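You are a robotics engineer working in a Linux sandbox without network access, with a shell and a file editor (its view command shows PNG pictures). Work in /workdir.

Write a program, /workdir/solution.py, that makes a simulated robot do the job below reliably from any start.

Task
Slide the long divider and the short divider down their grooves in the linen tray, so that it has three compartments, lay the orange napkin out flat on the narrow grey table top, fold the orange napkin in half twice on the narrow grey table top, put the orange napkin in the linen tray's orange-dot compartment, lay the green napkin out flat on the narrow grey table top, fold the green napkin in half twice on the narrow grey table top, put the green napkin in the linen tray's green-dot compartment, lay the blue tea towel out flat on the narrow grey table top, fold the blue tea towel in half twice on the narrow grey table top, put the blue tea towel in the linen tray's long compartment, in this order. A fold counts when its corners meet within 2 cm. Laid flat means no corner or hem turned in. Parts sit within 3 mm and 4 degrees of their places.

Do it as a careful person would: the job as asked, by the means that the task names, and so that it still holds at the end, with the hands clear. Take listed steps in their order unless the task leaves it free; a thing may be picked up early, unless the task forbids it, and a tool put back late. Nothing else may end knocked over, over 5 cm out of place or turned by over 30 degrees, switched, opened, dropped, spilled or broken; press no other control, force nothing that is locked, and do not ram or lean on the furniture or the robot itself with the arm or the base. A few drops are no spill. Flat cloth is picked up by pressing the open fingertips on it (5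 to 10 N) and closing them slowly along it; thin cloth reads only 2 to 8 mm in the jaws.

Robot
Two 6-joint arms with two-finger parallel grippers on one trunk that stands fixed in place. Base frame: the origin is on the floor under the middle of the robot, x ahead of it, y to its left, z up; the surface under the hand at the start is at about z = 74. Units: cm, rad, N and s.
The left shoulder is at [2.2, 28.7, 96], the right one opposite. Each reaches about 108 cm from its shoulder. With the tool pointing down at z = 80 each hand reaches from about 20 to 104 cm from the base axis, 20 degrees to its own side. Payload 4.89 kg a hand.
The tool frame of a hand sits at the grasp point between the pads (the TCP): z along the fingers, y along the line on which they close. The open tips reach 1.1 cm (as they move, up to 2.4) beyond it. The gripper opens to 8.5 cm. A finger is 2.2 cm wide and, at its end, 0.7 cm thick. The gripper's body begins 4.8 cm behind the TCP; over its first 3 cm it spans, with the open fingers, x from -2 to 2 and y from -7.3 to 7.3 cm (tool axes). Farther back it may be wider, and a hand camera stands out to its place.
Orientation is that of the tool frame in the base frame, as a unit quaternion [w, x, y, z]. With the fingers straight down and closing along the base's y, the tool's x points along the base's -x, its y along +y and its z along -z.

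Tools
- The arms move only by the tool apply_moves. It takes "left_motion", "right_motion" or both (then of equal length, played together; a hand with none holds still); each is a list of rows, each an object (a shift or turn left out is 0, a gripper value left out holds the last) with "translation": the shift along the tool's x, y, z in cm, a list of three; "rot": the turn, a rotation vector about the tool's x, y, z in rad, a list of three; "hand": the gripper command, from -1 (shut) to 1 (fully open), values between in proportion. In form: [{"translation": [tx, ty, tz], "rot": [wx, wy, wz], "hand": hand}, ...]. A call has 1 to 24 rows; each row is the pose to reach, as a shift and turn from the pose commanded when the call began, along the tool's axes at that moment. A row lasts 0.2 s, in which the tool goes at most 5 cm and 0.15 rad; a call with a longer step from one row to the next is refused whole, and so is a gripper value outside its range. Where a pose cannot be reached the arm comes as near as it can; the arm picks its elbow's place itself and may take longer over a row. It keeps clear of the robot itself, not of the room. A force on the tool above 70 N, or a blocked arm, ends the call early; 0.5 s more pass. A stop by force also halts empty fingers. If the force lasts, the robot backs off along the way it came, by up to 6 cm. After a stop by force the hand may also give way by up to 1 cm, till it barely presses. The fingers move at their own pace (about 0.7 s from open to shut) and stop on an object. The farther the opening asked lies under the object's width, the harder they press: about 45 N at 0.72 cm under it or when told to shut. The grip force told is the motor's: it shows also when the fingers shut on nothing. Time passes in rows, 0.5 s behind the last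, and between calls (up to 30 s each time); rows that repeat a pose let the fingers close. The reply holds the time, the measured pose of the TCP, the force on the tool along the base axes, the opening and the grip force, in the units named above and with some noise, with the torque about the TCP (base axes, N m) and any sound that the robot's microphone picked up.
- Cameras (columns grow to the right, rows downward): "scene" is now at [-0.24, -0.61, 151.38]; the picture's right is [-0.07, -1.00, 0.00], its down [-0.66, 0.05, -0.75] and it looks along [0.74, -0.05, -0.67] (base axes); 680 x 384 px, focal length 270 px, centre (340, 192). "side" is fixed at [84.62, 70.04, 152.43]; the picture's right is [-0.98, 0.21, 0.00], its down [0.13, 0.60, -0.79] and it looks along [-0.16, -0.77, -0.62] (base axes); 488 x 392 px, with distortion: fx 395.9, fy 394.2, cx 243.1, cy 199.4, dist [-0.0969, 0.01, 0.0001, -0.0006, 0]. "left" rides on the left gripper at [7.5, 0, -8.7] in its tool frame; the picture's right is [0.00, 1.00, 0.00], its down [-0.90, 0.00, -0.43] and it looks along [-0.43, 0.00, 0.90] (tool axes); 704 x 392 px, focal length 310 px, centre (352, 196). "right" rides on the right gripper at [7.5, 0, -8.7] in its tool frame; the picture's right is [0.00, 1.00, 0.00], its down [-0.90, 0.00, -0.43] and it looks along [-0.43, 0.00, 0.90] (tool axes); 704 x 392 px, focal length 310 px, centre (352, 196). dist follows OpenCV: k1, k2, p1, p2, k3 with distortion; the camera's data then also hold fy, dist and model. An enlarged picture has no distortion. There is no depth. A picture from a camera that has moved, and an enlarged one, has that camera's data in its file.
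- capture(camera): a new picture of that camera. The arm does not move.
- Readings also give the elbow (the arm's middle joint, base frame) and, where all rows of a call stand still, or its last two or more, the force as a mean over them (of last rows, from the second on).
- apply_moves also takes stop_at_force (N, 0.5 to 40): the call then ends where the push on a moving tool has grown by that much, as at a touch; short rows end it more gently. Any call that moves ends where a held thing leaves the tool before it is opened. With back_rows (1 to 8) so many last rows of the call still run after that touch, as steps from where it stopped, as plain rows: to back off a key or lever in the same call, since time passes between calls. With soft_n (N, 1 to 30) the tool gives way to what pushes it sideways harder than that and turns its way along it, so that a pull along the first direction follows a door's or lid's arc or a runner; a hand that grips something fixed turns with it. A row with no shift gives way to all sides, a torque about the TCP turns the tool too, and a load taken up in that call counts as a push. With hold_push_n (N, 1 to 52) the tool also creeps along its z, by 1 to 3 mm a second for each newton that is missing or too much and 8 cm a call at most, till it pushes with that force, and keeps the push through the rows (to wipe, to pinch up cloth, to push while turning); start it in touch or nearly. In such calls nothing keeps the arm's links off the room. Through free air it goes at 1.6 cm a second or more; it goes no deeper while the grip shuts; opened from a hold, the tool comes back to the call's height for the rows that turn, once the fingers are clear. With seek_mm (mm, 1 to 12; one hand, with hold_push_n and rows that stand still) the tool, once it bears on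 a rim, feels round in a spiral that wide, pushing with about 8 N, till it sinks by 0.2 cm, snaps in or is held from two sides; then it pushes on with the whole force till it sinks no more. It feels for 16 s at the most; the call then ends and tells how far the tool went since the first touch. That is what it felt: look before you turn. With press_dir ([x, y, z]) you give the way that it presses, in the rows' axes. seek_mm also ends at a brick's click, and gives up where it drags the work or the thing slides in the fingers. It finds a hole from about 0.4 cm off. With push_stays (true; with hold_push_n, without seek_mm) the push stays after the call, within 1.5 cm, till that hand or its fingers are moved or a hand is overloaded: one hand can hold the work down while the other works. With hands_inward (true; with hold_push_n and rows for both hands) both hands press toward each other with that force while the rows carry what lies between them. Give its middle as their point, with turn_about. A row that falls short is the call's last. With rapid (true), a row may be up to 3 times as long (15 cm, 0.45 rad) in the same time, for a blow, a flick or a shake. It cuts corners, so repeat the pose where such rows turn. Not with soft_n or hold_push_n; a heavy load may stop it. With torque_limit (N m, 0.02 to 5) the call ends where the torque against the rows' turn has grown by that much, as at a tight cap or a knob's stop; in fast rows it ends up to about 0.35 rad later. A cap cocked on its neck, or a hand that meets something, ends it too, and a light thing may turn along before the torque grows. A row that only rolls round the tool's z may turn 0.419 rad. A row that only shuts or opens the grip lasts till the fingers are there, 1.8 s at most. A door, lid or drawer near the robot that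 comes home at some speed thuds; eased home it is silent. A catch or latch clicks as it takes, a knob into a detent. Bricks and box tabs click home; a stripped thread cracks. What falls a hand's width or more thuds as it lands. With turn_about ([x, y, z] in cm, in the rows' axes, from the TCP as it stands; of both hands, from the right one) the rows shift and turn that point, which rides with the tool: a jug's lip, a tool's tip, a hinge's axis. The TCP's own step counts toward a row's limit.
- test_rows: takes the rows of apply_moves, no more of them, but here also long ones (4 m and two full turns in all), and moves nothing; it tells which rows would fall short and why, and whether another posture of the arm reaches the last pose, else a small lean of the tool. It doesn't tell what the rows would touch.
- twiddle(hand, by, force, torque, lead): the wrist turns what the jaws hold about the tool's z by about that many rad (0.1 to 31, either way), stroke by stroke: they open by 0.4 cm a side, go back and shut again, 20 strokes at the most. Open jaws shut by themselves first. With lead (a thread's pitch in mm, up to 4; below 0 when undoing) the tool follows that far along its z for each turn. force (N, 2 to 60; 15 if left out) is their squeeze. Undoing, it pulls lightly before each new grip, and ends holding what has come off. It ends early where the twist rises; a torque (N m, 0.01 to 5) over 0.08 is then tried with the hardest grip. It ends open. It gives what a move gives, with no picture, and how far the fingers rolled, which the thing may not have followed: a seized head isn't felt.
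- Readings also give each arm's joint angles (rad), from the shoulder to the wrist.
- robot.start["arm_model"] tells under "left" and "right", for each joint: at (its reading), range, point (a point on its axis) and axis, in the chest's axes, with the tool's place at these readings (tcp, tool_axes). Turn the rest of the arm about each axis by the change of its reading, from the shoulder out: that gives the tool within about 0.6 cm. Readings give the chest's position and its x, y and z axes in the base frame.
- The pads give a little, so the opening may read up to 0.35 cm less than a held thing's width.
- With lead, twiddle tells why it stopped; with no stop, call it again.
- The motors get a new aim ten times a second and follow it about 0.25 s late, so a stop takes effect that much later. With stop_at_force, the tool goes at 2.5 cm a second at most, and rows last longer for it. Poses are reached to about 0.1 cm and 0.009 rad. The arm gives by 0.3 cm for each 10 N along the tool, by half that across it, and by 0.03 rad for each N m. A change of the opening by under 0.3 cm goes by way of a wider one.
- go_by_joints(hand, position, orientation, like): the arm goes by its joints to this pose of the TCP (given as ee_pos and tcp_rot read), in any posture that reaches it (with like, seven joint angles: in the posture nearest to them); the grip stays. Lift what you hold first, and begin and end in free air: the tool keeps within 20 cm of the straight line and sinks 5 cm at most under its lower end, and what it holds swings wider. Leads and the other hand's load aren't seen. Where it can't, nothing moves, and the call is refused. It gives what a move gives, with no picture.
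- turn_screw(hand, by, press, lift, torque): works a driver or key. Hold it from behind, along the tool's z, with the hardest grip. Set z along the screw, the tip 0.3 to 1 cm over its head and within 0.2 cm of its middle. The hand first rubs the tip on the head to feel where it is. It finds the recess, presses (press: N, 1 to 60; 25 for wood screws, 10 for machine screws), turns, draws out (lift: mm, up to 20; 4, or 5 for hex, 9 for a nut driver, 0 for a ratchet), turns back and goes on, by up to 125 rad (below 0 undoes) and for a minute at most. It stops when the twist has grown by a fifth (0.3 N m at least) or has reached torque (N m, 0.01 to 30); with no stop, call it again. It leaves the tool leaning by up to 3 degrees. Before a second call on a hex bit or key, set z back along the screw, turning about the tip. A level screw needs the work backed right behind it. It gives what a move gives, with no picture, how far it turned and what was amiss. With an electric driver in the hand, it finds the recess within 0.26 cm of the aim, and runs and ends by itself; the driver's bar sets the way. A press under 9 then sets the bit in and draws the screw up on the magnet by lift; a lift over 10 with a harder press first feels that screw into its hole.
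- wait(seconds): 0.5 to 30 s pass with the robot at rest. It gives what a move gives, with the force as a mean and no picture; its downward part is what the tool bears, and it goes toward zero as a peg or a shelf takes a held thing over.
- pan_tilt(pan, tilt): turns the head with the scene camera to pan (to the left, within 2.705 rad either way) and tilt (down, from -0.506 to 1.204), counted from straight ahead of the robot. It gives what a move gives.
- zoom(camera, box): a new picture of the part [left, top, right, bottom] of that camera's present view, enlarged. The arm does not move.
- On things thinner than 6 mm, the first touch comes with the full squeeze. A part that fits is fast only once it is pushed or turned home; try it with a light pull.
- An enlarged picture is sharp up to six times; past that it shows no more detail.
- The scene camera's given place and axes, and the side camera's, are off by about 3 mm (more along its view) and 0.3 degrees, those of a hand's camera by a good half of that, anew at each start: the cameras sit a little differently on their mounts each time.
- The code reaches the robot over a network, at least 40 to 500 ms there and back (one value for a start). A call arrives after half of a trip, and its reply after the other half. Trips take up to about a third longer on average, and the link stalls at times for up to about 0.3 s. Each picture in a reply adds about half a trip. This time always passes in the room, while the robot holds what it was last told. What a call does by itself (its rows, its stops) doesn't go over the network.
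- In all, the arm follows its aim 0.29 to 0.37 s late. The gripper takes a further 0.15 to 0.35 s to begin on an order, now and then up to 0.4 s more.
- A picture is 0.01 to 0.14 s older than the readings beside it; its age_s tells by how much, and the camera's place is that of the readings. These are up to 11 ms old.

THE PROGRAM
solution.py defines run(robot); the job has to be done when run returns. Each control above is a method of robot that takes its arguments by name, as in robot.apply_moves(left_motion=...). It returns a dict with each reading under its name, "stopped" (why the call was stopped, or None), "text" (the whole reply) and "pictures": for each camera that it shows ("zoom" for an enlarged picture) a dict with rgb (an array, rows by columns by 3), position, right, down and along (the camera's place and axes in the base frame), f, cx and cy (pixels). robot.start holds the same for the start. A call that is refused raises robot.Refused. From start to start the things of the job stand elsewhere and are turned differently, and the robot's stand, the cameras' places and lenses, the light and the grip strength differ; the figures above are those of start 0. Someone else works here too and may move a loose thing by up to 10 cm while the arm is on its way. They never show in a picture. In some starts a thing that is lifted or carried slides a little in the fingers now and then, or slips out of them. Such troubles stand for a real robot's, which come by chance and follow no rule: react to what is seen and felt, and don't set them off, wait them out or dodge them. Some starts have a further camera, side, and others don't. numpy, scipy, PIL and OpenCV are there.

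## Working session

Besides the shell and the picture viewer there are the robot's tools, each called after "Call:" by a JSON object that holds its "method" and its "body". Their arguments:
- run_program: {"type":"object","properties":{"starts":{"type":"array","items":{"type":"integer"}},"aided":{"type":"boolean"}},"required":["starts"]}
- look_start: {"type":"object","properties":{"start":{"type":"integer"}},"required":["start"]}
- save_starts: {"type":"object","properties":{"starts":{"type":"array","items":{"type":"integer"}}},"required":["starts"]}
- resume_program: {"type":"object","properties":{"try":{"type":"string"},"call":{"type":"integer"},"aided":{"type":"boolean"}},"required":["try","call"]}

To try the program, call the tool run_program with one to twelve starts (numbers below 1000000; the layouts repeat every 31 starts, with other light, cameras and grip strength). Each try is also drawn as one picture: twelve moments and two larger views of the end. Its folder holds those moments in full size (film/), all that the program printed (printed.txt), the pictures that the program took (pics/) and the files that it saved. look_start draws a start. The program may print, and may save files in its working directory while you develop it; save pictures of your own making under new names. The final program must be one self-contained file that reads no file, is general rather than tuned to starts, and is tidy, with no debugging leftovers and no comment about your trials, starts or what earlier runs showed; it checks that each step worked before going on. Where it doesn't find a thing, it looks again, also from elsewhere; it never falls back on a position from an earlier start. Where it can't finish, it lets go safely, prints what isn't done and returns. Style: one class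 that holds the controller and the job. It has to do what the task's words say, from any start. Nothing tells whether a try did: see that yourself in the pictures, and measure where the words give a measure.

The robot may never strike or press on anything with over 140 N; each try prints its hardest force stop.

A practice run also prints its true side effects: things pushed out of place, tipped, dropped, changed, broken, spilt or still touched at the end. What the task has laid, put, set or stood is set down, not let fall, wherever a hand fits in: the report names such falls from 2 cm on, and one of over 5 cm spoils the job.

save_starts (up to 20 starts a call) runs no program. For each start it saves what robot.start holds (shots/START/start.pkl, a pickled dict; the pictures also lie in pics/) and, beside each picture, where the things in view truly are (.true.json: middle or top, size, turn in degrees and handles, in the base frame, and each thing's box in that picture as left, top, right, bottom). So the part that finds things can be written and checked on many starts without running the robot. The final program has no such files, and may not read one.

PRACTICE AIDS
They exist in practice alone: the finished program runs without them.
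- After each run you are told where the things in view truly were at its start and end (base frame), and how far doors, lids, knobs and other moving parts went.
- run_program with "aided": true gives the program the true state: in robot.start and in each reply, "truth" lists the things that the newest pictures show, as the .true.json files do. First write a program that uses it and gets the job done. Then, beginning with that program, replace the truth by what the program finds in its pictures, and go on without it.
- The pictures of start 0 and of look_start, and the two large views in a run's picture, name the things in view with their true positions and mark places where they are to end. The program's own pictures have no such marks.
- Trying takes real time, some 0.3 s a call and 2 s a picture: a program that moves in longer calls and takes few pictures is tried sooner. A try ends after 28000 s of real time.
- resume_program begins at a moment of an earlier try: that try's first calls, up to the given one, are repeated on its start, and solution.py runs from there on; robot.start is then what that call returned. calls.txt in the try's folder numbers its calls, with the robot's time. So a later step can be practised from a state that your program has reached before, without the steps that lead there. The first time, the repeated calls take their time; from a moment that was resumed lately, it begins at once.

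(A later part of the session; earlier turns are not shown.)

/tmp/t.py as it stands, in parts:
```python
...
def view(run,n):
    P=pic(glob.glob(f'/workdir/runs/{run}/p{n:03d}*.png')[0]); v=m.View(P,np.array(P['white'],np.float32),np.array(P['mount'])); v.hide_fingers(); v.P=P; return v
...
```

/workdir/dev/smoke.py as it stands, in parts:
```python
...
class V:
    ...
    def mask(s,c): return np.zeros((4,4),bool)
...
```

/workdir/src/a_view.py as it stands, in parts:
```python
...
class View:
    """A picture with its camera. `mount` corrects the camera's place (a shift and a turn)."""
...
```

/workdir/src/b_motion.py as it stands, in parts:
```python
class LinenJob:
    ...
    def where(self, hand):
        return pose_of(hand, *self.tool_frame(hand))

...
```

```bash
cd /workdir && cat src/c_rigid.py
```

```text
    # ------------------------------------------------------------ the tray

    def open_table(self):
        """The cells of the map that lie outside the tray."""
        return beyond(self.tray, TRAY_SIZE, MAP) > 0.8

    def floor_at(self, point):
        return TRAY_FLOOR_Z if beyond(self.tray, TRAY_SIZE, point) < 0 else TABLE_Z

    def locate_tray(self, views, tolerance):
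        """Updates the tray's place, if it is off by more than this. Returns whether the tray is seen."""
        if self.tray is not None:
            place, _, fitting = fit_box(views, "wood", self.tray, TRAY_SIZE, TABLE_Z, TRAY_RIM_Z, (0.8, 0.3))
            if fitting > 0.6:
                if norm((place - self.tray) * [1, 1, 18]) > tolerance:
                    self.tray = place
                return True
        place, score = match_rectangle(colour_map(views, "wood", TRAY_RIM_Z), TRAY_SIZE, 0.7, 0.06)
        if score < 0.55:
            return False
        options = [place + [0, 0, k * np.pi / 2] for k in range(4)]
        if self.tray is None:
            place = max(options, key=lambda option: sum(
                view.share(colour, at_height(placed(option, dot + rectangle(1.5, 1.5)), TRAY_FLOOR_Z))
                for view, (colour, dot) in product(views, DOTS.items())))
        else:
            place = min(options, key=lambda option: abs(wrap(option[2] - self.tray[2])))
        self.tray = fit_box(views, "wood", place, TRAY_SIZE, TABLE_Z, TRAY_RIM_Z, (1.5, 0.6, 0.3))[0]
        return True

    def measure_tray(self):
        """Fits the tray in views from several sides, which also calibrates the right camera."""
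        self.tray = None
        views = self.survey()
        self.table_left = 4 + max(Shape(views, cloth.colour, self.open_table()).outline[:, 1].max() for cloth in CLOTHS)
        self.stand_home = self.stand_on_table(views, 0.42)
        self.step_aside("left")
        outward = arm_bearing("right", self.tray)
        views = views[1:] + [self.look_at("right", self.tray, 40, outward + turn, 0.36) for turn in (-1.4, 1.4)]
        views.append(self.look_at("right", self.tray, 29, handy_yaw("right", self.tray, self.tray[2], np.pi / 2), 0.1))
        mount = self.mount["right"].copy()
        self.tray, _, fitting = fit_box(views, "wood", self.tray, TRAY_SIZE, TABLE_Z, TRAY_RIM_Z, (1.5, 0.6, 0.3), mount=mount)
        if fitting < 0.7:
            raise Trouble("the views of the tray disagree")
        self.mount["right"] = mount

    def check_tray(self, near, tolerance, colour=None):
        """Sees whether the tray has moved, looking past what the right hand holds (a cloth of this
        colour): from a pose near it, and in case of doubt from higher up."""
        def look_from(goal):
            self.move(speed=20, right=[goal])
            view = self.look("right")
            if colour:
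                held = ndimage.binary_opening(view.mask(colour), iterations=3)
                view.clear &= ~ndimage.binary_dilation(held, iterations=5)
            return view

        known, outward = self.tray, arm_bearing("right", self.tray)
        if self.locate_tray([look_from(near)], tolerance) and self.tray is known:
            return
        self.tray = known
        views = [look_from(self.viewpoint("right", known, 43, outward + turn, 0.42)) for turn in (-0.9, 0.9)]
        if not self.locate_tray(views, tolerance):
            raise Trouble("the tray is not in sight")

    # ------------------------------------------------------------ carrying long things

    @staticmethod
    def carrying_yaws(start, goal, period):
        """The right hand's yaws for taking a long thing across its width at one place and setting
        it down at another. The thing looks the same when turned by `period`."""
        options = []
        for half_turns in (-1, 0, 1):
            first = handy_yaw("right", start, start[2] + np.pi / 2, np.pi) + half_turns * np.pi
            second = handy_yaw("right", goal, first + goal[2] - start[2], period)
            rolls = abs(first - arm_bearing("right", start)), abs(second - arm_bearing("right", goal))
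            options.append((max(rolls), first, second))
        return min(options)[1:]

    @staticmethod
    def placing_pose(grasp, place, period):
        """The pose of the right hand that has a divider standing at a place in the tray. The grasp is
        the hand's pose in the divider's frame, with the height counted from its lower edge."""
        yaw = handy_yaw("right", place, place[2] + grasp[3], period)
        place = np.append(place[:2], yaw - grasp[3])
        return pose(placed(place, grasp[:2]), TRAY_FLOOR_Z + grasp[2], yaw, placed([0, 0, place[2]], grasp[4:]))

    def set_down(self, goal, force):
        """Sets down what the right hand holds, pressing it with this force, and lets go."""
        self.rise(goal[2] + 9, "right")
        self.move(right=[shifted(goal, dz=9), shifted(goal, dz=3)])
        self.feel("right", shifted(goal, dz=-1), force)
        self.set_gap(self.gap("right") + 1.8, "right")
        self.rise(88, "right")

    def carry(self, place, width, hold, goal, lowest=TABLE_Z):
        """Grips a low thing across its width, `hold` cm from its middle and with the tips no lower
        than given, and sets it down at a goal."""
        first, second = self.carrying_yaws(place, goal, np.pi)
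        goal = np.append(goal[:2], place[2] + second - first)
        take, put = (pose(placed(end, (0, hold)), max(self.floor_at(end), z) + 0.1 - tip_rise(width), yaw)
                     for end, yaw, z in ((place, first, lowest), (goal, second, TABLE_Z)))
        self.travel(min(width + 2.6, OPEN), right=shifted(take, dz=5))
        self.feel("right", take, 6)
        self.grip("right")
        if not 0.3 < self.gap("right") < width + 1:
            raise Trouble("the fingers did not close on the thing's sides")
        self.set_down(put, 3)

    def touching_cloth(self, place, size, views):
        """The shape of a cloth that touches a thing and has room to be moved back, or None."""
        for cloth in CLOTHS:
            with suppress(NotInSight):
                shape = Shape(views, cloth.colour, self.open_table())
                if beyond(place, size, shape.outline).min() < 1.2 and shape.centre[0] < 90:
                    return shape
        return None

    def move_back(self, hand, heap):
        self.move_heap(hand, heap, (min(heap.centre[0] + 11, 96), heap.centre[1]))

    # ------------------------------------------------------------ the dividers

    def seat(self, divider):
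        return compose(self.tray, divider.seat)

    def hide_seated(self, views, dividers):
        for view, divider in product(views, dividers):
            view.hide_box(self.seat(divider), np.add(divider.size, 0.8), TRAY_FLOOR_Z, DIVIDER_TOP_Z + 0.2)

    def wall_distance(self, seated, points, stand=None):
        """How far points are from the tray's walls, from these seated dividers and from the stand."""
        boxes = [(self.seat(divider), divider.size) for divider in seated] + [(stand, STAND_SIZE)] * (stand is not None)
        return np.min([abs(beyond(self.tray, TRAY_SIZE, points) + 0.4)] + [beyond(*box, points) for box in boxes], 0)

    def spot_divider(self, divider, seated, views):
        """The rough place of a loose divider, and whether it seems to stand upright."""
        self.hide_seated(views, seated)
        free, found = self.wall_distance(seated, MAP) > 0.9, []
        for upright, region in product((True, False), (free & self.open_table(), free)):
            size, z = (divider.size, DIVIDER_TOP_Z) if upright else ((DIVIDER_HEIGHT, divider.size[1]), TABLE_Z + 1)
            place, score = match_rectangle(colour_map(views, "brown", z, 0) * region, size, 0.9, 0.025)
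            if score > 0.6:
                return place, upright
            found.append((score, place, upright))
        score, place, upright = max(found, key=lambda option: option[0])
        if score < 0.3:
            raise NotInSight(f"the {divider.name} is not in sight")
        return place, upright

    def find_divider(self, divider, place):
        """Looks closely at a loose divider. If it stands upright, returns its exact place and the view."""
        for turn, slant in ((0, 0), (np.pi / 2, 0.3)):
            view = self.look_at("right", place, 29, handy_yaw("right", place, place[2] + turn, np.pi), slant)
            exact = measure_upright(view, divider, place)
            if exact is not None:
                return exact, view
        return None

    def recover(self, divider, seated, place, views):
        """Takes a fallen divider one step on: away from a wall, down on to the tray's floor, or
        from there on to its edge."""
        close = [self.look_at("right", place, 38, arm_bearing("right", place) + turn, 0.4) for turn in (-1.3, 1.3, 0)]
        self.hide_seated(close, seated)
        middle, axes, share = fit_plate(close, place, divider.size[1])
        if share < 0.5:
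            raise NotInSight(f"the {divider.name} cannot be made out")
        place = np.append(middle[:2], bearing(axes[:, 1]) - np.pi / 2)
        width = norm(axes[:2, [0, 2]].T) @ (divider.size[0], DIVIDER_HEIGHT)
        jaws = np.linspace((-1, 0), (1, 0), 13) * (width / 2 + 2)
        stand = self.stand_on_table(views, 0.42)
        if stand is not None and middle[2] > TABLE_Z + 1.3 and beyond(stand, STAND_SIZE, middle) < 1:
            stand = None                                # the divider lies on top of it
        holds = [hold for hold in np.array([0.07, -0.07, 0.2, -0.2, 0.33, -0.33]) * divider.size[1]
                 if self.wall_distance(seated, placed(place, jaws + (0, hold)), stand).min() > 1.4]
        spine = placed(place, np.linspace((0, -0.42), (0, 0.42), 30) * divider.size[1])
        if not holds:
            away = max((compose(place, (x, 0, 0)) for x in (-4, 4)),
                       key=lambda end: self.wall_distance(seated, end, stand))
            self.slide({"right": (0, 0)}, [place, away], max(middle[2], TRAY_FLOOR_Z) + 3.4 - width / 2)
        elif (abs(axes[2, 0]) > 0.96 and abs(holds[0]) < 0.1 * divider.size[1]
              and beyond(self.tray, TRAY_SIZE, middle) < 0 and self.wall_distance(seated, spine).min() > 0.6):
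            self.stand_up(divider, place, holds[0], views)
        else:
            self.carry(place, width, holds[0], compose(self.tray, divider.rest), middle[2] + holds[0] * axes[2, 1] - 1)

    def stand_up(self, divider, place, hold, views):
        """Lays a flat divider on the table's front edge, takes it there by its rim and stands it in the tray."""
        front = np.array([TABLE_FRONT + 0.7, 0, 0])
        front[1] = clearest_offset(views, COLOURS, front + [1.5, 0, 0], (6, divider.size[1] + 4), range(-24, 16, 3))
        self.carry(place, DIVIDER_HEIGHT, hold, front)
        self.grip_edge({"right": front[1] + abs(hold)}, 3.0, 0)
        self.move(speed=12, right=[hem_pose("right", (GRIP_X + run, front[1] + abs(hold)), TABLE_Z + z, pitch, toe=0)
                                   for run, z, pitch in ((0, 5, 0.9), (3, 12, 0))])
        grasp = pose((0, abs(hold)), front[0] + DIVIDER_HEIGHT / 2 - GRIP_X, np.pi / 2)
        self.set_down(self.placing_pose(grasp, compose(self.tray, divider.rest), np.pi), 8)

    def unhook(self, place, heap):
        """Lifts a cloth off the end of an upright divider, which the other hand holds down."""
        hand = "right" if heap.centre[1] > place[1] else "left"
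        yaw = handy_yaw(hand, place, place[2], np.pi)
        inward = -SIDE[hand] * heading(yaw + np.pi / 2)
        touch = pose(place[:2] - 4 * inward, DIVIDER_TOP_Z, yaw, 0.35 * inward)
        self.step_aside(OTHER[hand])
        self.travel(0, **{hand: shifted(touch, dz=3)})
        self.feel(hand, shifted(touch, dz=-1), 10)
        self.move_back(OTHER[hand], heap)

    def take_divider(self, divider, place, view):
        """Grips an upright divider and lifts it. Returns the grasp."""
        offsets = (2.4, -2.4, 4, -4, 6, -6) if divider.ribbed else (0, 2, -2, 4, -4, 5.5, -5.5)
        hold = (0, clearest_offset([view], [cloth.colour for cloth in CLOTHS], place, (4, 4), offsets))
        yaw = self.carrying_yaws(place, self.seat(divider), divider.period)[0]
        take = pose(placed(place, hold), DIVIDER_TOP_Z - DIVIDER_GRIP, yaw)
        self.move(right=[(shifted(take, dz=8), 2.4), shifted(take, dz=DIVIDER_GRIP + 0.6)])
        if self.feel("right", take, 6):
            raise Trouble(f"the fingers met the {divider.name}")
        self.grip("right")
        if not 0.3 < self.gap("right") < 1.3:
            raise Trouble(f"the {divider.name} is not in the fingers")
        held, along = self.where("right"), heading(place[2] + np.pi / 2)
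        self.move(right=[shifted(held, dz=2)], speed=8)
        self.rise(held[2] + 10, "right")
        return pose((0, (held[:2] - place[:2]) @ along), held[2] - STAND_FLOOR_Z, yaw - place[2], (0, held[4:] @ along))

    def settle(self, goal, lever):
        """Brings the right hand down toward a pose, correcting the errors that show at the end of a lever."""
        self.move(right=[shifted(goal, dz=4), shifted(goal, dz=2.2)])
        for rest in (1.6, 1.0, 0.4):
            error = (self.where("right") - goal) * [1, 1, 0, 1, 1, 1]
            if norm(error[:2]) + lever * abs(error[3]) < 0.08:
                break
            self.play({"right": ([shifted(goal + 0.2 * error, dz=rest + 0.3)], [None])})
            self.lower_by("right", 0.3)

    def probe_grooves(self, aim, across):
        """Lowers a held divider a little way into its grooves, in small steps. Returns None, or
        where it sticks: its height over the rim, and the torques about its pitch and the vertical."""
        rim = aim[2] + TRAY_RIM_Z - TRAY_FLOOR_Z
        free = np.array(self.readings["right_moment"])
        for height in np.arange(0.6, -1.1, -0.18):
            stopped = self.lower_by("right", self.where("right")[2] - rim - height, stop_at_force=6)
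            if stopped and "right" not in self.holding():
                raise Trouble(stopped)
            torque = self.readings["right_moment"] - free
            if stopped or abs(torque[:2] @ across) > 0.13 or self.force("right")[2] > 3.5:
                return height, torque[:2] @ across, torque[2]
        return None

    def enter_grooves(self, divider, aim):
        """Feels a held divider's ends into their grooves. Returns whether they went in."""
        length, along, across = divider.size[1], heading(aim[3]), heading(aim[3] + np.pi / 2)
        hold = (aim[:2] - placed(self.tray, divider.seat[:2])) @ along
        searches = {end: [(-0.16, 0), (-0.14, 0), (0.2, 0.25), (0, -0.5)] for end in (1, -1)}
        for _ in range(5):
            self.settle(shifted(aim, dz=TRAY_RIM_Z - TRAY_FLOOR_Z + 0.8), length / 2)
            stuck = self.probe_grooves(aim, across)
            if stuck is None:
                return True
            height, pitching, turning = stuck
            end = 1 if pitching < 0 else -1
            if height > 0.5 or not searches[end]:
                break
            if abs(turning) > 0.55 * abs(pitching):
                forward, sideways = 0, 0.13 * end * np.sign(turning)
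            else:
                forward, sideways = searches[end].pop(0)
            aim = shifted(aim, *end * forward * along + sideways * (0.5 + end * hold / length) * across)
            aim[3] += end * sideways / length
        return False

    def insert_divider(self, divider, grasp):
        """Slides a held divider down its grooves, or else stands it in the tray for a new grip."""
        self.check_tray(self.viewpoint("right", self.tray, 43, arm_bearing("right", self.tray), 0.42), 0.2)
        aim = self.placing_pose(grasp, self.seat(divider), divider.period)
        if not self.enter_grooves(divider, aim):
            self.set_down(self.placing_pose(grasp, compose(self.tray, divider.rest), divider.period), 8)
            raise Trouble(f"the {divider.name} does not enter its grooves")
        self.lower_by("right", self.where("right")[2] - aim[2] - 0.6, 1.8, soft_n=1, stop_at_force=12)
        self.lower_by("right", self.where("right")[2] - aim[2] + 0.5, stop_at_force=10)
        self.set_gap(2.4, "right")

    def shows_in_seat(self, divider, view, above):
        """For each end of a divider's seat, the share of a line so far above its top that is brown."""
        lines = [np.linspace([0, 0.3], [0, 0.45], 9) * divider.size[1] * end for end in (1, -1)]
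        return [view.share("brown", at_height(placed(self.seat(divider), line),
                                              TRAY_FLOOR_Z + DIVIDER_HEIGHT + above)) for line in lines]

    def press_home(self, divider):
        """Presses a divider down at both ends. Returns whether it is felt and seen to sit in its seat."""
        seat, top = self.seat(divider), TRAY_FLOOR_Z + DIVIDER_HEIGHT
        yaw, heights = handy_yaw("right", seat, seat[2], np.pi), []
        for end in (1, -1):
            touch = pose(placed(seat, (0, end * 0.27 * divider.size[1])), top, yaw)
            self.travel(0, right=shifted(touch, dz=3))
            self.feel("right", shifted(touch, dz=-1), 12)
            heights.append(self.where("right")[2] - top)
        view = self.look_at("right", seat, 36, yaw, 0.45)
        return (-0.7 < min(heights) and max(heights) < 0.25 and min(self.shows_in_seat(divider, view, -0.1)) > 0.7
                and max(self.shows_in_seat(divider, view, 1.2)) < 0.3)

    def fit_divider(self, divider):
        """Finds a divider, stands it up if it has fallen, and seats it in the tray."""
        seated = DIVIDERS[:DIVIDERS.index(divider)]
        for _ in range(6):
            views = self.survey()
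            self.step_aside("left")
            if min(self.shows_in_seat(divider, views[1], -0.3)) > 0.6 and self.press_home(divider):
                return
            place, upright = self.spot_divider(divider, seated, views)
            found = upright and self.find_divider(divider, place)
            heap = self.touching_cloth(place, divider.size, views)
            if found and heap and abs(heap.centre[1] - place[1]) > 7:
                self.unhook(found[0], heap)
            elif found:
                self.insert_divider(divider, self.take_divider(divider, *found))
                if self.press_home(divider):
                    return
            elif heap:
                self.move_back("right", heap)
            else:
                self.recover(divider, seated, place, views)
        raise Trouble(f"the {divider.name} does not sit in its grooves")

    # ------------------------------------------------------------ the stand

    def stand_on_table(self, views, least=0.55):
        """The place of the dividers' stand if at least so much of it shows on the open table, else None."""
        region = ((beyond(self.tray, TRAY_SIZE, MAP) > 2) & (MAP[..., 0] < TABLE_BACK - 2)
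                  & (MAP[..., 1] > self.tray[1]) & (MAP[..., 1] < self.table_left))
        place, score = match_rectangle(colour_map(views, "wood", TABLE_Z + 0.9, 0) * region, STAND_SIZE, 0.4, 0.04)
        return place if score > least else None

    def stand_in_tray(self):
        """The place of the stand in the long compartment, where only its edges set it off from the wood."""
        middle = compose(self.tray, TOWEL.compartment)
        view = self.look_at("right", middle, 32, handy_yaw("right", middle, middle[2], np.pi), 0.2)
        edges = (colour_map([view], "edge", TRAY_FLOOR_Z + 1.2, 0) > 0.6) & (beyond(middle, TOWEL.room, MAP) < -2.5)
        return match_rectangle(edges.astype(np.float32), STAND_SIZE, 0.4, 0.04)[0]

    def move_stand(self, place, goal):
        """Carries the stand from about this place on the table, or from the tray if it is None."""
        self.step_aside("left")
        if place is None:
            self.carry(self.stand_in_tray(), STAND_SIZE[0], 4.6, goal)
            return
        view = self.look_at("right", place, 30, 0, 0.25)
        place = self.stand_on_table([view])
        if place is None:
            raise NotInSight("the stand is not in sight")
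        hold = clearest_offset([view], [cloth.colour for cloth in CLOTHS], place, (10, 4), (4.6, -4.6, 0))
        self.carry(place, STAND_SIZE[0], hold, goal)

    def return_stand(self):
        """Puts the stand back where it stood."""
        for _ in range(5):
            place = self.stand_on_table(self.survey())
            if place is not None and norm(place[:2] - self.stand_home[:2]) < 2.5 \
                    and abs(wrap(place[2] - self.stand_home[2], np.pi)) < 0.2:
                return
            with self.forgiving():
                self.move_stand(place, self.stand_home)
        raise Trouble("the stand is not back in its place")
```

```bash
cd /workdir && cat src/a_xcloth.py; cat build.sh; cat src/full.py; cat /tmp/t3.py; cat dev/t.py
```

```text
# ---------------------------------------------------------------- finding cloth

Spot = namedtuple("Spot", "xy inward on_hem")          # a point of a cloth's outline
Hold = namedtuple("Hold", "score spots inward")        # two spots; inward, if a whole hem joins them


def map_coordinates(points):
    return np.moveaxis((np.asarray(points)[..., :2] - MAP_ORIGIN) / CELL, -1, 0)


class Shape:
    """A cloth's outline on the table."""
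    STEP = 0.25

    def __init__(self, views, colour, region, z=TABLE_Z + 0.3):
        self.views = views
        others = [colour_map(views, cloth.colour, z) > 0.62 for cloth in CLOTHS if cloth.colour != colour]
        crowded = ndimage.binary_opening(np.any(others, axis=0), np.ones((4, 4))) | ~region
        self.room = ndimage.distance_transform_edt(~crowded) * CELL
        image = ndimage.gaussian_filter(colour_map(views, colour, z), 0.6)
        solid = (image > 0.62) & region & (MAP[..., 0] < TABLE_BACK + 1)
        labels, count = ndimage.label(ndimage.binary_opening(solid, np.ones((5, 5))))
        sizes = np.bincount(labels.ravel())[1:] * CELL ** 2
        if not count or sizes.max() < 45:
            raise NotInSight(f"no {colour} cloth is in sight")
        core = labels == 1 + sizes.argmax()
        self.mask = ndimage.binary_fill_holes(ndimage.binary_dilation(core, iterations=12, mask=solid))
        self.area = self.mask.sum() * CELL ** 2
        self.centre = MAP[self.mask].mean(0)
        contours = cv2.findContours(self.mask.astype(np.uint8), cv2.RETR_EXTERNAL, cv2.CHAIN_APPROX_NONE)[0]
        ring = max(contours, key=len)[:, 0, ::-1] * CELL + MAP_ORIGIN
        ring = ndimage.gaussian_filter1d(ring, 0.8, axis=0, mode="wrap")
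        if cross2(ring, np.roll(ring, -1, 0)).sum() < 0:
            ring = ring[::-1]
        ring = np.vstack([ring, ring[:1]])
        run = np.concatenate([[0], np.cumsum(norm(np.diff(ring, axis=0)))])
        marks = np.arange(0, run[-1], self.STEP)
        self.outline = np.stack([np.interp(marks, run, column) for column in ring.T], -1)

    def angles(self, reach):
        """At each point of the outline, the inner angle at this scale and the outward direction."""
        steps = round(reach / self.STEP)
        ahead = unit(np.roll(self.outline, -steps, 0) - self.outline)
        behind = unit(np.roll(self.outline, steps, 0) - self.outline)
        angle = (bearing(behind) - bearing(ahead)) % (2 * np.pi)
        return angle, bearing(ahead) + angle / 2 + np.pi

    def tips(self):
        """The outline's pointed places: index -> how much each is like a corner of the cloth."""
        close, middle, wide = (self.angles(reach)[0] for reach in (1.0, 2.0, 4.0))
        angle = (close + middle + wide) / 3
        lowest = ndimage.minimum_filter1d(angle, 25, mode="wrap")
        likeness = np.exp(-(np.maximum(close - 2.0, 0) / 0.3) ** 2 - ((middle - 1.7) / 0.5) ** 2
                          - ((wide - 1.6) / 0.8) ** 2)
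        return {k: likeness[k] for k in np.flatnonzero((angle == lowest) & (angle < 2.65))}

    def stretch(self, first, last):
        """The outline from one index anticlockwise to another."""
        return np.roll(self.outline, -first, 0)[:(last - first) % len(self.outline) + 1]

    def swerve(self, first, last):
        """How far the outline strays from the straight line between two indices; dents count less."""
        points = self.stretch(first, last)
        offsets = cross2(points - points[0], unit(points[-1] - points[0]))
        return max(offsets.max(), -0.6 * offsets.min())

    def holds(self, size, way_laid):
        """Pairs of spots to lift the cloth by, best first. Best are two corners joined by a hem.
        If the cloth has been drawn out in some direction, its corners are the tips that trailed."""
        count, tips, longest, laid = len(self.outline), self.tips(), max(size), way_laid is not None
        outward = self.angles(2.0)[1]
        worth = {k: 0.1 + 0.3 * likeness for k, likeness in tips.items()}
        if laid:
            depth = (self.outline @ heading(way_laid)).max() - self.outline @ heading(way_laid)
            trailing = np.clip(depth / depth.max() * 1.8 - 0.3, 0, 1) * np.clip(1.0 - np.cos(outward - way_laid), 0, 1.4) / 1.4
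            worth = {k: (0.1 + trailing[k]) * (0.4 + 0.6 * likeness) for k, likeness in tips.items()}
        pairs = list(combinations(tips, 2))
        for k, way in product(tips, (1, -1)):
            ends = [(k + way * steps) % count for steps in range(52, round(longest / self.STEP), 8)]
            pairs += [(k, end) for end in ends if self.swerve(*(k, end)[::way]) < 0.9][-1::-3]
        holds = []
        for pair in pairs:
            first, last = sorted(pair)
            if last - first > count / 2:
                first, last = last, first
            chord = self.outline[last] - self.outline[first]
            if not 13 < norm(chord) < longest + 2.5:
                continue
            span, swerve = min(norm(chord) / longest, 1), self.swerve(first, last)
            score, spots = span, []
            for k, way in ((first, 1), (last, -1)):
                hem = self.outline[(k + way * 32) % count] - self.outline[k]
                aligned = np.clip(1.35 - abs(wrap(bearing(hem) - bearing(way * chord))) / 0.6, 0, 1)
                score += worth.get(k, 0) * (0.3 - 0.9 * tips.get(k, 0) * laid * (1 - aligned) + aligned * (0.4 + 1.5 * span))
                if aligned > 0.8 and tips.get(k, 1) > 0.6:
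                    inset = np.clip((TABLE_FRONT + 1.2 - self.outline[k, 0]) / max(unit(hem)[0], 0.5), 1.3, 6)
                    spots.append(Spot(self.outline[k] + inset * unit(hem), bearing(way * hem) + np.pi / 2, True))
                else:
                    spots.append(Spot(self.outline[k], outward[k] + np.pi, False))
            square = min(tips.get(k, 0) for k in pair) * (swerve < 1.2)
            whole = square > 0.4 and norm(chord) > longest - 3
            if square > 0.25 and abs(norm(chord) - np.array(size)).min() > 3:
                score -= 1.0                               # a hem that is too short has a fold at one end
            if min(self.room_at(spot.xy) for spot in spots) > 4:
                holds.append(Hold(score + whole, spots, bearing(chord) + np.pi / 2 if whole else None))
        return sorted(holds, key=lambda hold: -hold.score)

    def leading_point(self, direction, margin=3.0):
        """The point well inside the cloth and on the table that lies farthest in this direction."""
        inside = ndimage.distance_transform_edt(self.mask & (MAP[..., 0] > TABLE_FRONT) & (MAP[..., 0] < 97))
        if inside.max() * CELL < 0.7:
            raise Trouble("the cloth offers no hold")
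        points = MAP[inside >= min(margin / CELL, inside.max())] - self.centre
        return self.centre + points[(points @ unit(direction) - 0.7 * abs(cross2(points, unit(direction)))).argmax()]

    def room_at(self, point):
        """How far a point is from the tray and from the other cloths."""
        return ndimage.map_coordinates(self.room, map_coordinates([point]), order=0)[0]

    def box(self):
        """The place and size of the smallest rectangle round the cloth, its x nearest to the base's."""
        centre, size, angle = cv2.minAreaRect(self.outline.astype(np.float32))
        quarters = round(angle / 90)
        return np.array([*centre, np.radians(angle - 90 * quarters)]), np.roll(size, quarters) + CELL

    def corners(self, turn=None):
        """Where the hems meet, or would meet: far left, near left, near right, far right.
        `turn` is the direction that counts as far."""
        turn = self.box()[0][2] if turn is None else turn
        local, corners = placed([0, 0, -turn], self.outline), []
        for signs in rectangle(2, 2):
            points = local * signs
            close = points[norm(points - points[points.sum(1).argmax()]) < 3]
            corners.append((close.max(0) + CELL / 2) * signs)
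        return placed([0, 0, turn], corners)

    def hem_corners(self, size):
        """The corners, if a straight edge as long as the cloth faces the robot; else None."""
        turns = np.arange(-0.8, 0.81, 0.02)
        depths = self.outline @ heading(turns)
        straight = (depths < depths.min(0) + 0.9).sum(0) * self.STEP
        corners = self.corners(np.mean(turns[straight > straight.max() - 0.3]))
        if (straight.max() > 0.62 * max(size) and abs(norm(corners[1] - corners[2]) - max(size)) < 1.8
                and self.gaps(corners[1:3]).max() < 2.8 and self.area > 0.6 * np.prod(size)):
            return corners
        return None

    def gaps(self, corners):
        """How far the outline stays from each of these corners."""
        return norm(corners[:, None] - self.outline).min(1)

    def is_rectangle(self, size, under, over, fill, gap):
        """Whether the sides are at most so much under or over this size, the area at least `fill`
        of it, and the outline within `gap` of all corners."""
        corners = self.corners()
        excess = np.sort(norm(corners - np.roll(corners, 1, 0))) - np.repeat(np.sort(size), 2)
        return (-under < excess.min() and excess.max() < over and self.area > fill * np.prod(size)
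                and self.gaps(corners).max() < gap)

    def is_neat(self, size, folds, slack=0.5):
        """Whether a cloth of this size lies flat, with so much slack for curls at its corners, or
        folded in half so many times with its corners together."""
        if folds == 0:
            return self.is_rectangle(size, 1.0 + 2 * slack, 2.0, 0.94 - 0.04 * slack, 0.85 + slack)
        return self.is_rectangle(np.divide(size, (2, folds)), 1.8, 1.0, 0.87, 1.6)


def hanging_length(view, colour, hands):
    """How far a cloth hangs down from these hand poses, or None where it is not seen."""
    x, y, z = np.mean(hands, 0)[:3]
    across, down = np.meshgrid(np.arange(-26, 26, 0.4), np.arange(2, 56, 0.4))
    points = np.stack([np.full_like(down, x), y + across, z - down], -1)
    labels, count = ndimage.label(view.sample(view.mask(colour), view.project(points)) > 0.5)
    sizes = np.bincount(labels.ravel())[1:]
    return down[labels == 1 + sizes.argmax()].max() if count and sizes.max() > 300 else None


def find_corner(view, colour, guess, side):
    """Where a cloth's far left (side 1) or far right corner lies, near a guess; None if unseen."""
    ahead, out = np.meshgrid(np.arange(-7, 7, 0.1), np.arange(-3.5, 3.5, 0.1), indexing="ij")
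    points = at_height(guess + np.stack([ahead, side * out], -1), TABLE_Z + 0.3)
    cloth = ndimage.binary_opening(view.sample(view.mask(colour), view.project(points)) > 0.5, np.ones((5, 5)))
    row, column = np.unravel_index(np.where(cloth, ahead + out, -99).argmax(), cloth.shape)
    if not (20 <= row < len(ahead) - 2 and 12 <= column < ahead.shape[1] - 2):
        return None
    far = np.median(np.where(cloth, ahead, -99).max(0)[column - 12:column - 2])
    wide = np.median(np.where(cloth, out, -99).max(1)[row - 16:row - 2])
    return guess + [max(far, ahead[row, 0]), side * max(wide, out[0, column])]


# ---------------------------------------------------------------- poses for cloth

def tip_rise(gap):
    """How much shorter the fingers are at this opening than when shut."""
    return 5.68 - np.sqrt(32.66 - (gap / 2 - 0.6) ** 2)


def pinch_pose(hand, spot):
    """The pose with one finger on a hem and the other beside it, or else with both on the cloth."""
    inward = heading(spot.inward)
    depth, lean = (PINCH_DEPTH, 0.04) if spot.on_hem else (PINCH_GAP + 0.4, 0.0)
    middle = spot.xy + inward * (depth - PINCH_GAP / 2)
    return pose(middle, TABLE_Z, handy_yaw(hand, middle, spot.inward + np.pi / 2, np.pi), inward * lean)


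def hem_pose(hand, xy, z, pitch, turn=0.0, toe=0.12):
    """The pose of a hand whose jaws close across a hem that runs along y, turned by `turn`.
    The fingers point `pitch` ahead of straight down and `toe` toward the other hand."""
    axes = (Rotation.from_euler("yz", [-pitch, turn]).as_matrix()
            @ tool_axes(pose(xy, z, -SIDE[hand] * np.pi / 2, (0, -SIDE[hand] * toe))))
    return pose_of(hand, np.array([*xy, z]) - TIP * axes[:, 2], axes)


def route_is_safe(routes):
    """Whether the hands can go through these poses together."""
    fine, poses = np.linspace(0, 1, 6)[:, None, None], {}
    for hand, route in routes.items():
        route = np.array(route)
        poses[hand] = within_reach(hand, (route[:-1] + fine * np.diff(route, axis=0)).reshape(-1, 6))
        if abs(arm_at(hand, poses[hand]).roll).max() > MAX_ROLL:
            return False
    return arm_clearance(poses["left"], poses["right"], PINCH_GAP).min() > 1


def lifting_routes(spots, cloth, y):
    """Both hands' routes from pinching two spots to where the cloth hangs between them at y, or None."""
    options = []
    for order in (spots, spots[::-1]):
        grasps = {hand: pinch_pose(hand, spot) for hand, spot in zip(HANDS, order)}
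        chord, middle = (grasps["left"] - grasps["right"])[:2], (grasps["left"] + grasps["right"])[:2] / 2
        turn = wrap(np.pi / 2 - bearing(chord))
        if abs(turn) > 2.1 or min(grasp[0] for grasp in grasps.values()) < TABLE_FRONT + 0.4:
            continue
        choices = {hand: [] for hand in HANDS}
        for hand, flip, tilt in product(HANDS, (-np.pi, 0, np.pi), (0, 0.2, -0.2, 0.4, -0.4)):
            grasp = grasps[hand] + [0, 0, 1.1 * abs(tilt), flip, *tilt * heading(grasps[hand][3])]
            route = [grasp, shifted(grasp, dz=9)] + [
                pose(middle + part * ([TABLE_FRONT + 7, y] - middle)
                     + SIDE[hand] * heading(bearing(chord) + part * turn) * norm(chord) / 2,
                     TABLE_Z + np.hypot(*cloth.size) * (0.35 + 0.6 * part), grasp[3] + part * turn,
                     (1 - part) * grasp[4:]) for part in (0.5, 1)]
            arm = arm_at(hand, np.array(route))
            if arm.stretch[0] < MAX_STRETCH and abs(arm.roll).max() < MAX_ROLL - 0.15:
                choices[hand].append((3 * abs(tilt) + 0.1 * abs(arm.roll).mean(), route))
        options += [(abs(turn) + left[0] + right[0], left[1], right[1]) for left, right in product(*choices.values())]
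    for _, left, right in sorted(options, key=lambda option: option[0]):
        if arm_clearance(left[0], right[0], PINCH_GAP) > 1 and route_is_safe({
                hand: route + [shifted(route[-1], dx=dx, dz=TABLE_Z + z - route[-1][2]) for dx, z in ((-17, 10), (22, 0))]
                for hand, route in zip(HANDS, (left, right))}):
            return {"left": left, "right": right}
    return None


#!/bin/bash
cd /workdir; cat src/a_head.py src/a_view.py src/a_xcloth.py src/b_motion.py src/c_rigid.py src/d_cloth.py > solution.py
[ -n "$1" ] && cat src/z_dev.py src/$1.py >> solution.py
python3 -c "import ast;ast.parse(open('solution.py').read())"
def run(robot):
    b=Dev(robot); b.limit=4700
    try: b.run()
    except Exception: b.note(traceback.format_exc())
    b.note('END')
import sys; sys.path.insert(0,'/workdir/dev'); from t import *
run='033_start68'; ims=[]
for n,pt in ((65,(72,-15)),(66,(72,-15)),(67,(63,-18)),(68,(63,-18)),(71,(62,-18)),(72,(62,-18)),(21,(72,-11.5)),(20,(72,-11.5))):
    v=view(run,n); u=v.project(np.array([*pt,74.3])).round().astype(int)
    s=np.s_[u[1]-3:u[1]+4,u[0]-3:u[0]+4]
    print(n,v.P['white'],'raw',v.P['rgb'][s].mean((0,1)),'hsv',v.hue[s].mean(),v.saturation[s].mean(),v.value[s].mean())
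    im=v.P['rgb'][:,:,::-1].copy(); k=v.mask('orange' if n>30 else 'wood'); im[k]=im[k]//2+np.array([127,0,127],np.uint8); ims.append(cv2.resize(im,None,fx=0.55,fy=0.55))
cv2.imwrite('/tmp/a.png',np.vstack([np.hstack(ims[:4]),np.hstack(ims[4:])]))
import sys; sys.path.insert(0,'/workdir/dev')
import fake,importlib.util,os,numpy as np,glob,time,cv2
sp=importlib.util.spec_from_file_location('sol','/workdir/solution.py'); m=importlib.util.module_from_spec(sp); sp.loader.exec_module(m)
os.makedirs('/tmp/fake',exist_ok=True); os.chdir('/tmp/fake')
from lib import pic
from mont import mont
np.set_printoptions(precision=2,suppress=True,linewidth=160)
def view(run,n):
    P=pic(glob.glob(f'/workdir/runs/{run}/p{n:03d}*.png')[0]); v=m.View(P,np.array(P['white'],np.float32),np.array(P['mount'])); v.hide_fingers(); v.P=P; return v
def tplace(v,name):
    t=v.P['truth'][name]; return np.array([*t['centre'][:2],np.radians(t['yaw'])])
def job(v):
    b=m.LinenJob.__new__(m.LinenJob); b.tray=np.array(v.P['tray']) if v.P.get('tray') else tplace(v,'linen tray'); b.table_left=38; return b
def shape(run,p,col):
    V=[view(run,n) for n in (p-1,p)]; return m.Shape(V,col,job(V[1]).open_table())
```

```bash
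cd /workdir && cat > /tmp/t4.py <<'E'
import sys; sys.path.insert(0,'/workdir/dev'); from t import *
for run in sorted(glob.glob('/workdir/runs/03[13]_start*')):
    r=os.path.basename(run)
    try: v=view(r,2); v1=view(r,1)
    except Exception as e: print(r,e); continue
    out=[]
    for w,c in ((v,'wood'),(v1,'orange'),(v,'orange')):
        k=m.ndimage.binary_erosion(w.mask(c)&(w.value>0.5),iterations=3)
        if k.sum()<50: out.append('-'); continue
        raw=w.P['rgb'][k]
        out.append(f"{c} h{np.percentile(w.hue[k],(5,50,95)).round()} s{np.percentile(w.saturation[k],(5,50,95)).round(2)} R{np.percentile(raw[:,0],(50,95)).round()}")
    print(r,*out[:2],sep=' | ')
E
python3 /tmp/t4.py; python3 /tmp/t3.py
```

```text
031_start35 | wood h[35. 36. 39.] s[0.39 0.43 0.51] R[215. 237.] | orange h[21. 22. 23.] s[0.68 0.7  0.77] R[173. 228.]
031_start38 | wood h[35. 37. 43.] s[0.37 0.43 0.5 ] R[218. 233.] | orange h[20. 21. 23.] s[0.68 0.71 0.77] R[196. 236.]
031_start40 | wood h[35. 36. 37.] s[0.4  0.45 0.51] R[199. 224.] | orange h[21. 22. 23.] s[0.69 0.7  0.77] R[181. 223.]
031_start42 | wood h[35. 36. 37.] s[0.42 0.46 0.51] R[192. 217.] | orange h[21. 22. 22.] s[0.69 0.71 0.74] R[190. 222.]
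031_start43 | wood h[35. 36. 43.] s[0.38 0.44 0.54] R[235. 255.] | orange h[20. 21. 24.] s[0.67 0.7  0.75] R[234. 255.]
031_start44 | wood h[34. 36. 44.] s[0.38 0.45 0.52] R[242. 255.] | orange h[20. 21. 28.] s[0.69 0.71 0.76] R[205. 255.]
031_start45 | wood h[34. 36. 39.] s[0.41 0.45 0.52] R[227. 249.] | orange h[19. 21. 22.] s[0.69 0.71 0.77] R[199. 242.]
031_start46 | wood h[35. 36. 42.] s[0.39 0.45 0.51] R[213. 231.] | orange h[20. 22. 23.] s[0.68 0.71 0.74] R[204. 233.]
031_start47 | wood h[34. 36. 40.] s[0.41 0.45 0.52] R[222. 244.] | orange h[20. 22. 24.] s[0.68 0.71 0.76] R[221. 255.]
031_start48 | wood h[35. 39. 48.] s[0.34 0.42 0.51] R[223. 235.] | orange h[20. 21. 24.] s[0.67 0.7  0.76] R[220. 255.]
031_start49 | wood h[35. 37. 43.] s[0.38 0.44 0.51] R[236. 255.] | orange h[20. 22. 23.] s[0.69 0.71 0.77] R[216. 254.]
031_start50 | wood h[35. 36. 37.] s[0.41 0.45 0.52] R[219. 244.] | orange h[21. 22. 24.] s[0.7  0.72 0.78] R[173. 217.]
033_start58 | wood h[35. 36. 39.] s[0.41 0.45 0.52] R[225. 246.] | orange h[20. 22. 23.] s[0.68 0.7  0.76] R[201. 223.]
033_start59 | wood h[34. 36. 43.] s[0.38 0.45 0.53] R[239. 255.] | orange h[21. 22. 25.] s[0.69 0.71 0.77] R[201. 238.]
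033_start60 | wood h[35. 36. 42.] s[0.39 0.45 0.53] R[227. 245.] | orange h[20. 22. 24.] s[0.68 0.71 0.76] R[224. 254.]
033_start61 | wood h[35. 36. 39.] s[0.39 0.43 0.5 ] R[211. 232.] | orange h[21. 22. 23.] s[0.69 0.71 0.77] R[176. 238.]
033_start62 | wood h[35. 47. 65.] s[0.28 0.38 0.52] R[254. 255.] | orange h[20. 22. 24.] s[0.69 0.71 0.78] R[200. 249.]
033_start63 | wood h[35. 36. 40.] s[0.41 0.46 0.53] R[225. 250.] | orange h[20. 21. 23.] s[0.68 0.71 0.75] R[216. 255.]
033_start64 | wood h[35. 44. 61.] s[0.27 0.39 0.51] R[254. 255.] | orange h[19. 21. 22.] s[0.68 0.7  0.77] R[198. 249.]
033_start65 | wood h[35. 38. 45.] s[0.36 0.43 0.5 ] R[214. 228.] | orange h[20. 21. 22.] s[0.69 0.71 0.75] R[199. 239.]
033_start66 | wood h[35. 37. 43.] s[0.39 0.45 0.52] R[227. 243.] | orange h[21. 22. 25.] s[0.69 0.72 0.77] R[182. 237.]
033_start67 | wood h[35. 36. 43.] s[0.4  0.45 0.53] R[205. 218.] | orange h[20. 22. 24.] s[0.69 0.71 0.78] R[230. 251.]
033_start68 | wood h[35. 41. 61.] s[0.31 0.42 0.53] R[254. 255.] | orange h[20. 21. 24.] s[0.68 0.71 0.77] R[215. 251.]
033_start69 | wood h[35. 36. 39.] s[0.4  0.45 0.52] R[219. 239.] | orange h[20. 22. 24.] s[0.68 0.71 0.77] R[215. 255.]
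65 [1.0087224245071411, 0.9666704535484314, 1.0226315259933472] raw [217.51 127.43  63.71] hsv 22.547829 0.7029731 0.860167
66 [0.9119937419891357, 0.9814184904098511, 1.1322925090789795] raw [254.41 148.35  70.04] hsv 26.049513 0.65778196 0.9099518
67 [1.0087224245071411, 0.9666704535484314, 1.0226315259933472] raw [237.69 139.76  70.88] hsv 22.461075 0.6976802 0.94017863
68 [0.9119937419891357, 0.9814184904098511, 1.1322925090789795] raw [254.53 169.18  81.41] hsv 31.684532 0.60276157 0.9102719
71 [1.0087224245071411, 0.9666704535484314, 1.0226315259933472] raw [233.33 136.63  69.06] hsv 22.39309 0.69972736 0.92314523
72 [0.9119937419891357, 0.9814184904098511, 1.1322925090789795] raw [254.43 173.1   83.33] hsv 32.90789 0.59312314 0.9100472
21 [0.9119937419891357, 0.9814184904098511, 1.1322925090789795] raw [254.73 246.69 144.08] hsv 67.43092 0.32640237 0.94930565
20 [0.9119937419891357, 0.9814184904098511, 1.1322925090789795] raw [254.47 229.57 133.14] hsv 55.208187 0.34978595 0.9101862
```

```bash
cd /workdir && python3 - <<'E'
import sys; sys.path.insert(0,'dev'); from ed import sub
sub('a_view','''    "blue": ((207, 250), (0.28, 1.0)),
}
''','''    "blue": ((207, 250), (0.28, 1.0)),
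}
GLARING = {"orange": (0.3, 0.6), "wood": (0.6, 0.8)}   # ranges of blue to green, where red is overexposed
''')
sub('a_view','''        red, green, blue = cv2.split(smooth)
''','''        red, green, blue = cv2.split(smooth)
        self.glaring, self.blueness = red > 0.965 * white[0], blue / (green + 1e-3)
''')
sub('a_view','''        if colour == "orange":                          # turns yellowish where it is overexposed
            hue_to = hue_to + 14 * ((self.value > 0.95) & (self.saturation > 0.53))
        return ((self.hue >= hue_from) & (self.hue <= hue_to) & (self.value > self.darkest)
                & (self.saturation >= least) & (self.saturation <= most))
''','''        mask = ((self.hue >= hue_from) & (self.hue <= hue_to) & (self.value > self.darkest)
                & (self.saturation >= least) & (self.saturation <= most))
        if colour in GLARING:
            low, high = GLARING[colour]
            return np.where(self.glaring, (self.blueness > low) & (self.blueness < high), mask)
        return mask
''')
E
./build.sh full; cat > /tmp/t5.py <<'E'
import sys; sys.path.insert(0,'/workdir/dev'); from t import *
ims=[]
def scaled(v,k):
    P=dict(v.P); P['rgb']=np.clip(P['rgb'].astype(float)*k,0,255).astype(np.uint8)
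    w=m.View(P,np.array(P['white'],np.float32),np.array(P['mount'])); w.P=P; return w
for run,n,k in (('033_start68',21,1),('033_start68',24,1),('033_start68',68,1),('033_start68',72,1),('033_start68',2,1),('033_start68',2,1.15),('033_start62',2,1),('033_start62',2,1.2),('033_start64',2,1),('033_start68',72,1.25),('033_start63',1,1.25),('033_start68',21,1.15)):
    v=scaled(view(run,n),k)
    im=v.P['rgb'][:,:,::-1].copy()
    a=v.mask('orange'); b=v.mask('wood')
    im[a]=im[a]//2+np.array([127,0,127],np.uint8); im[b]=im[b]//2+np.array([127,127,0],np.uint8)
    ims.append(cv2.resize(im,None,fx=0.6,fy=0.6))
cv2.imwrite('/tmp/a.png',np.vstack([np.hstack(ims[i:i+4]) for i in (0,4,8)]))
E
python3 /tmp/t5.py
```

```text
(no output)
```

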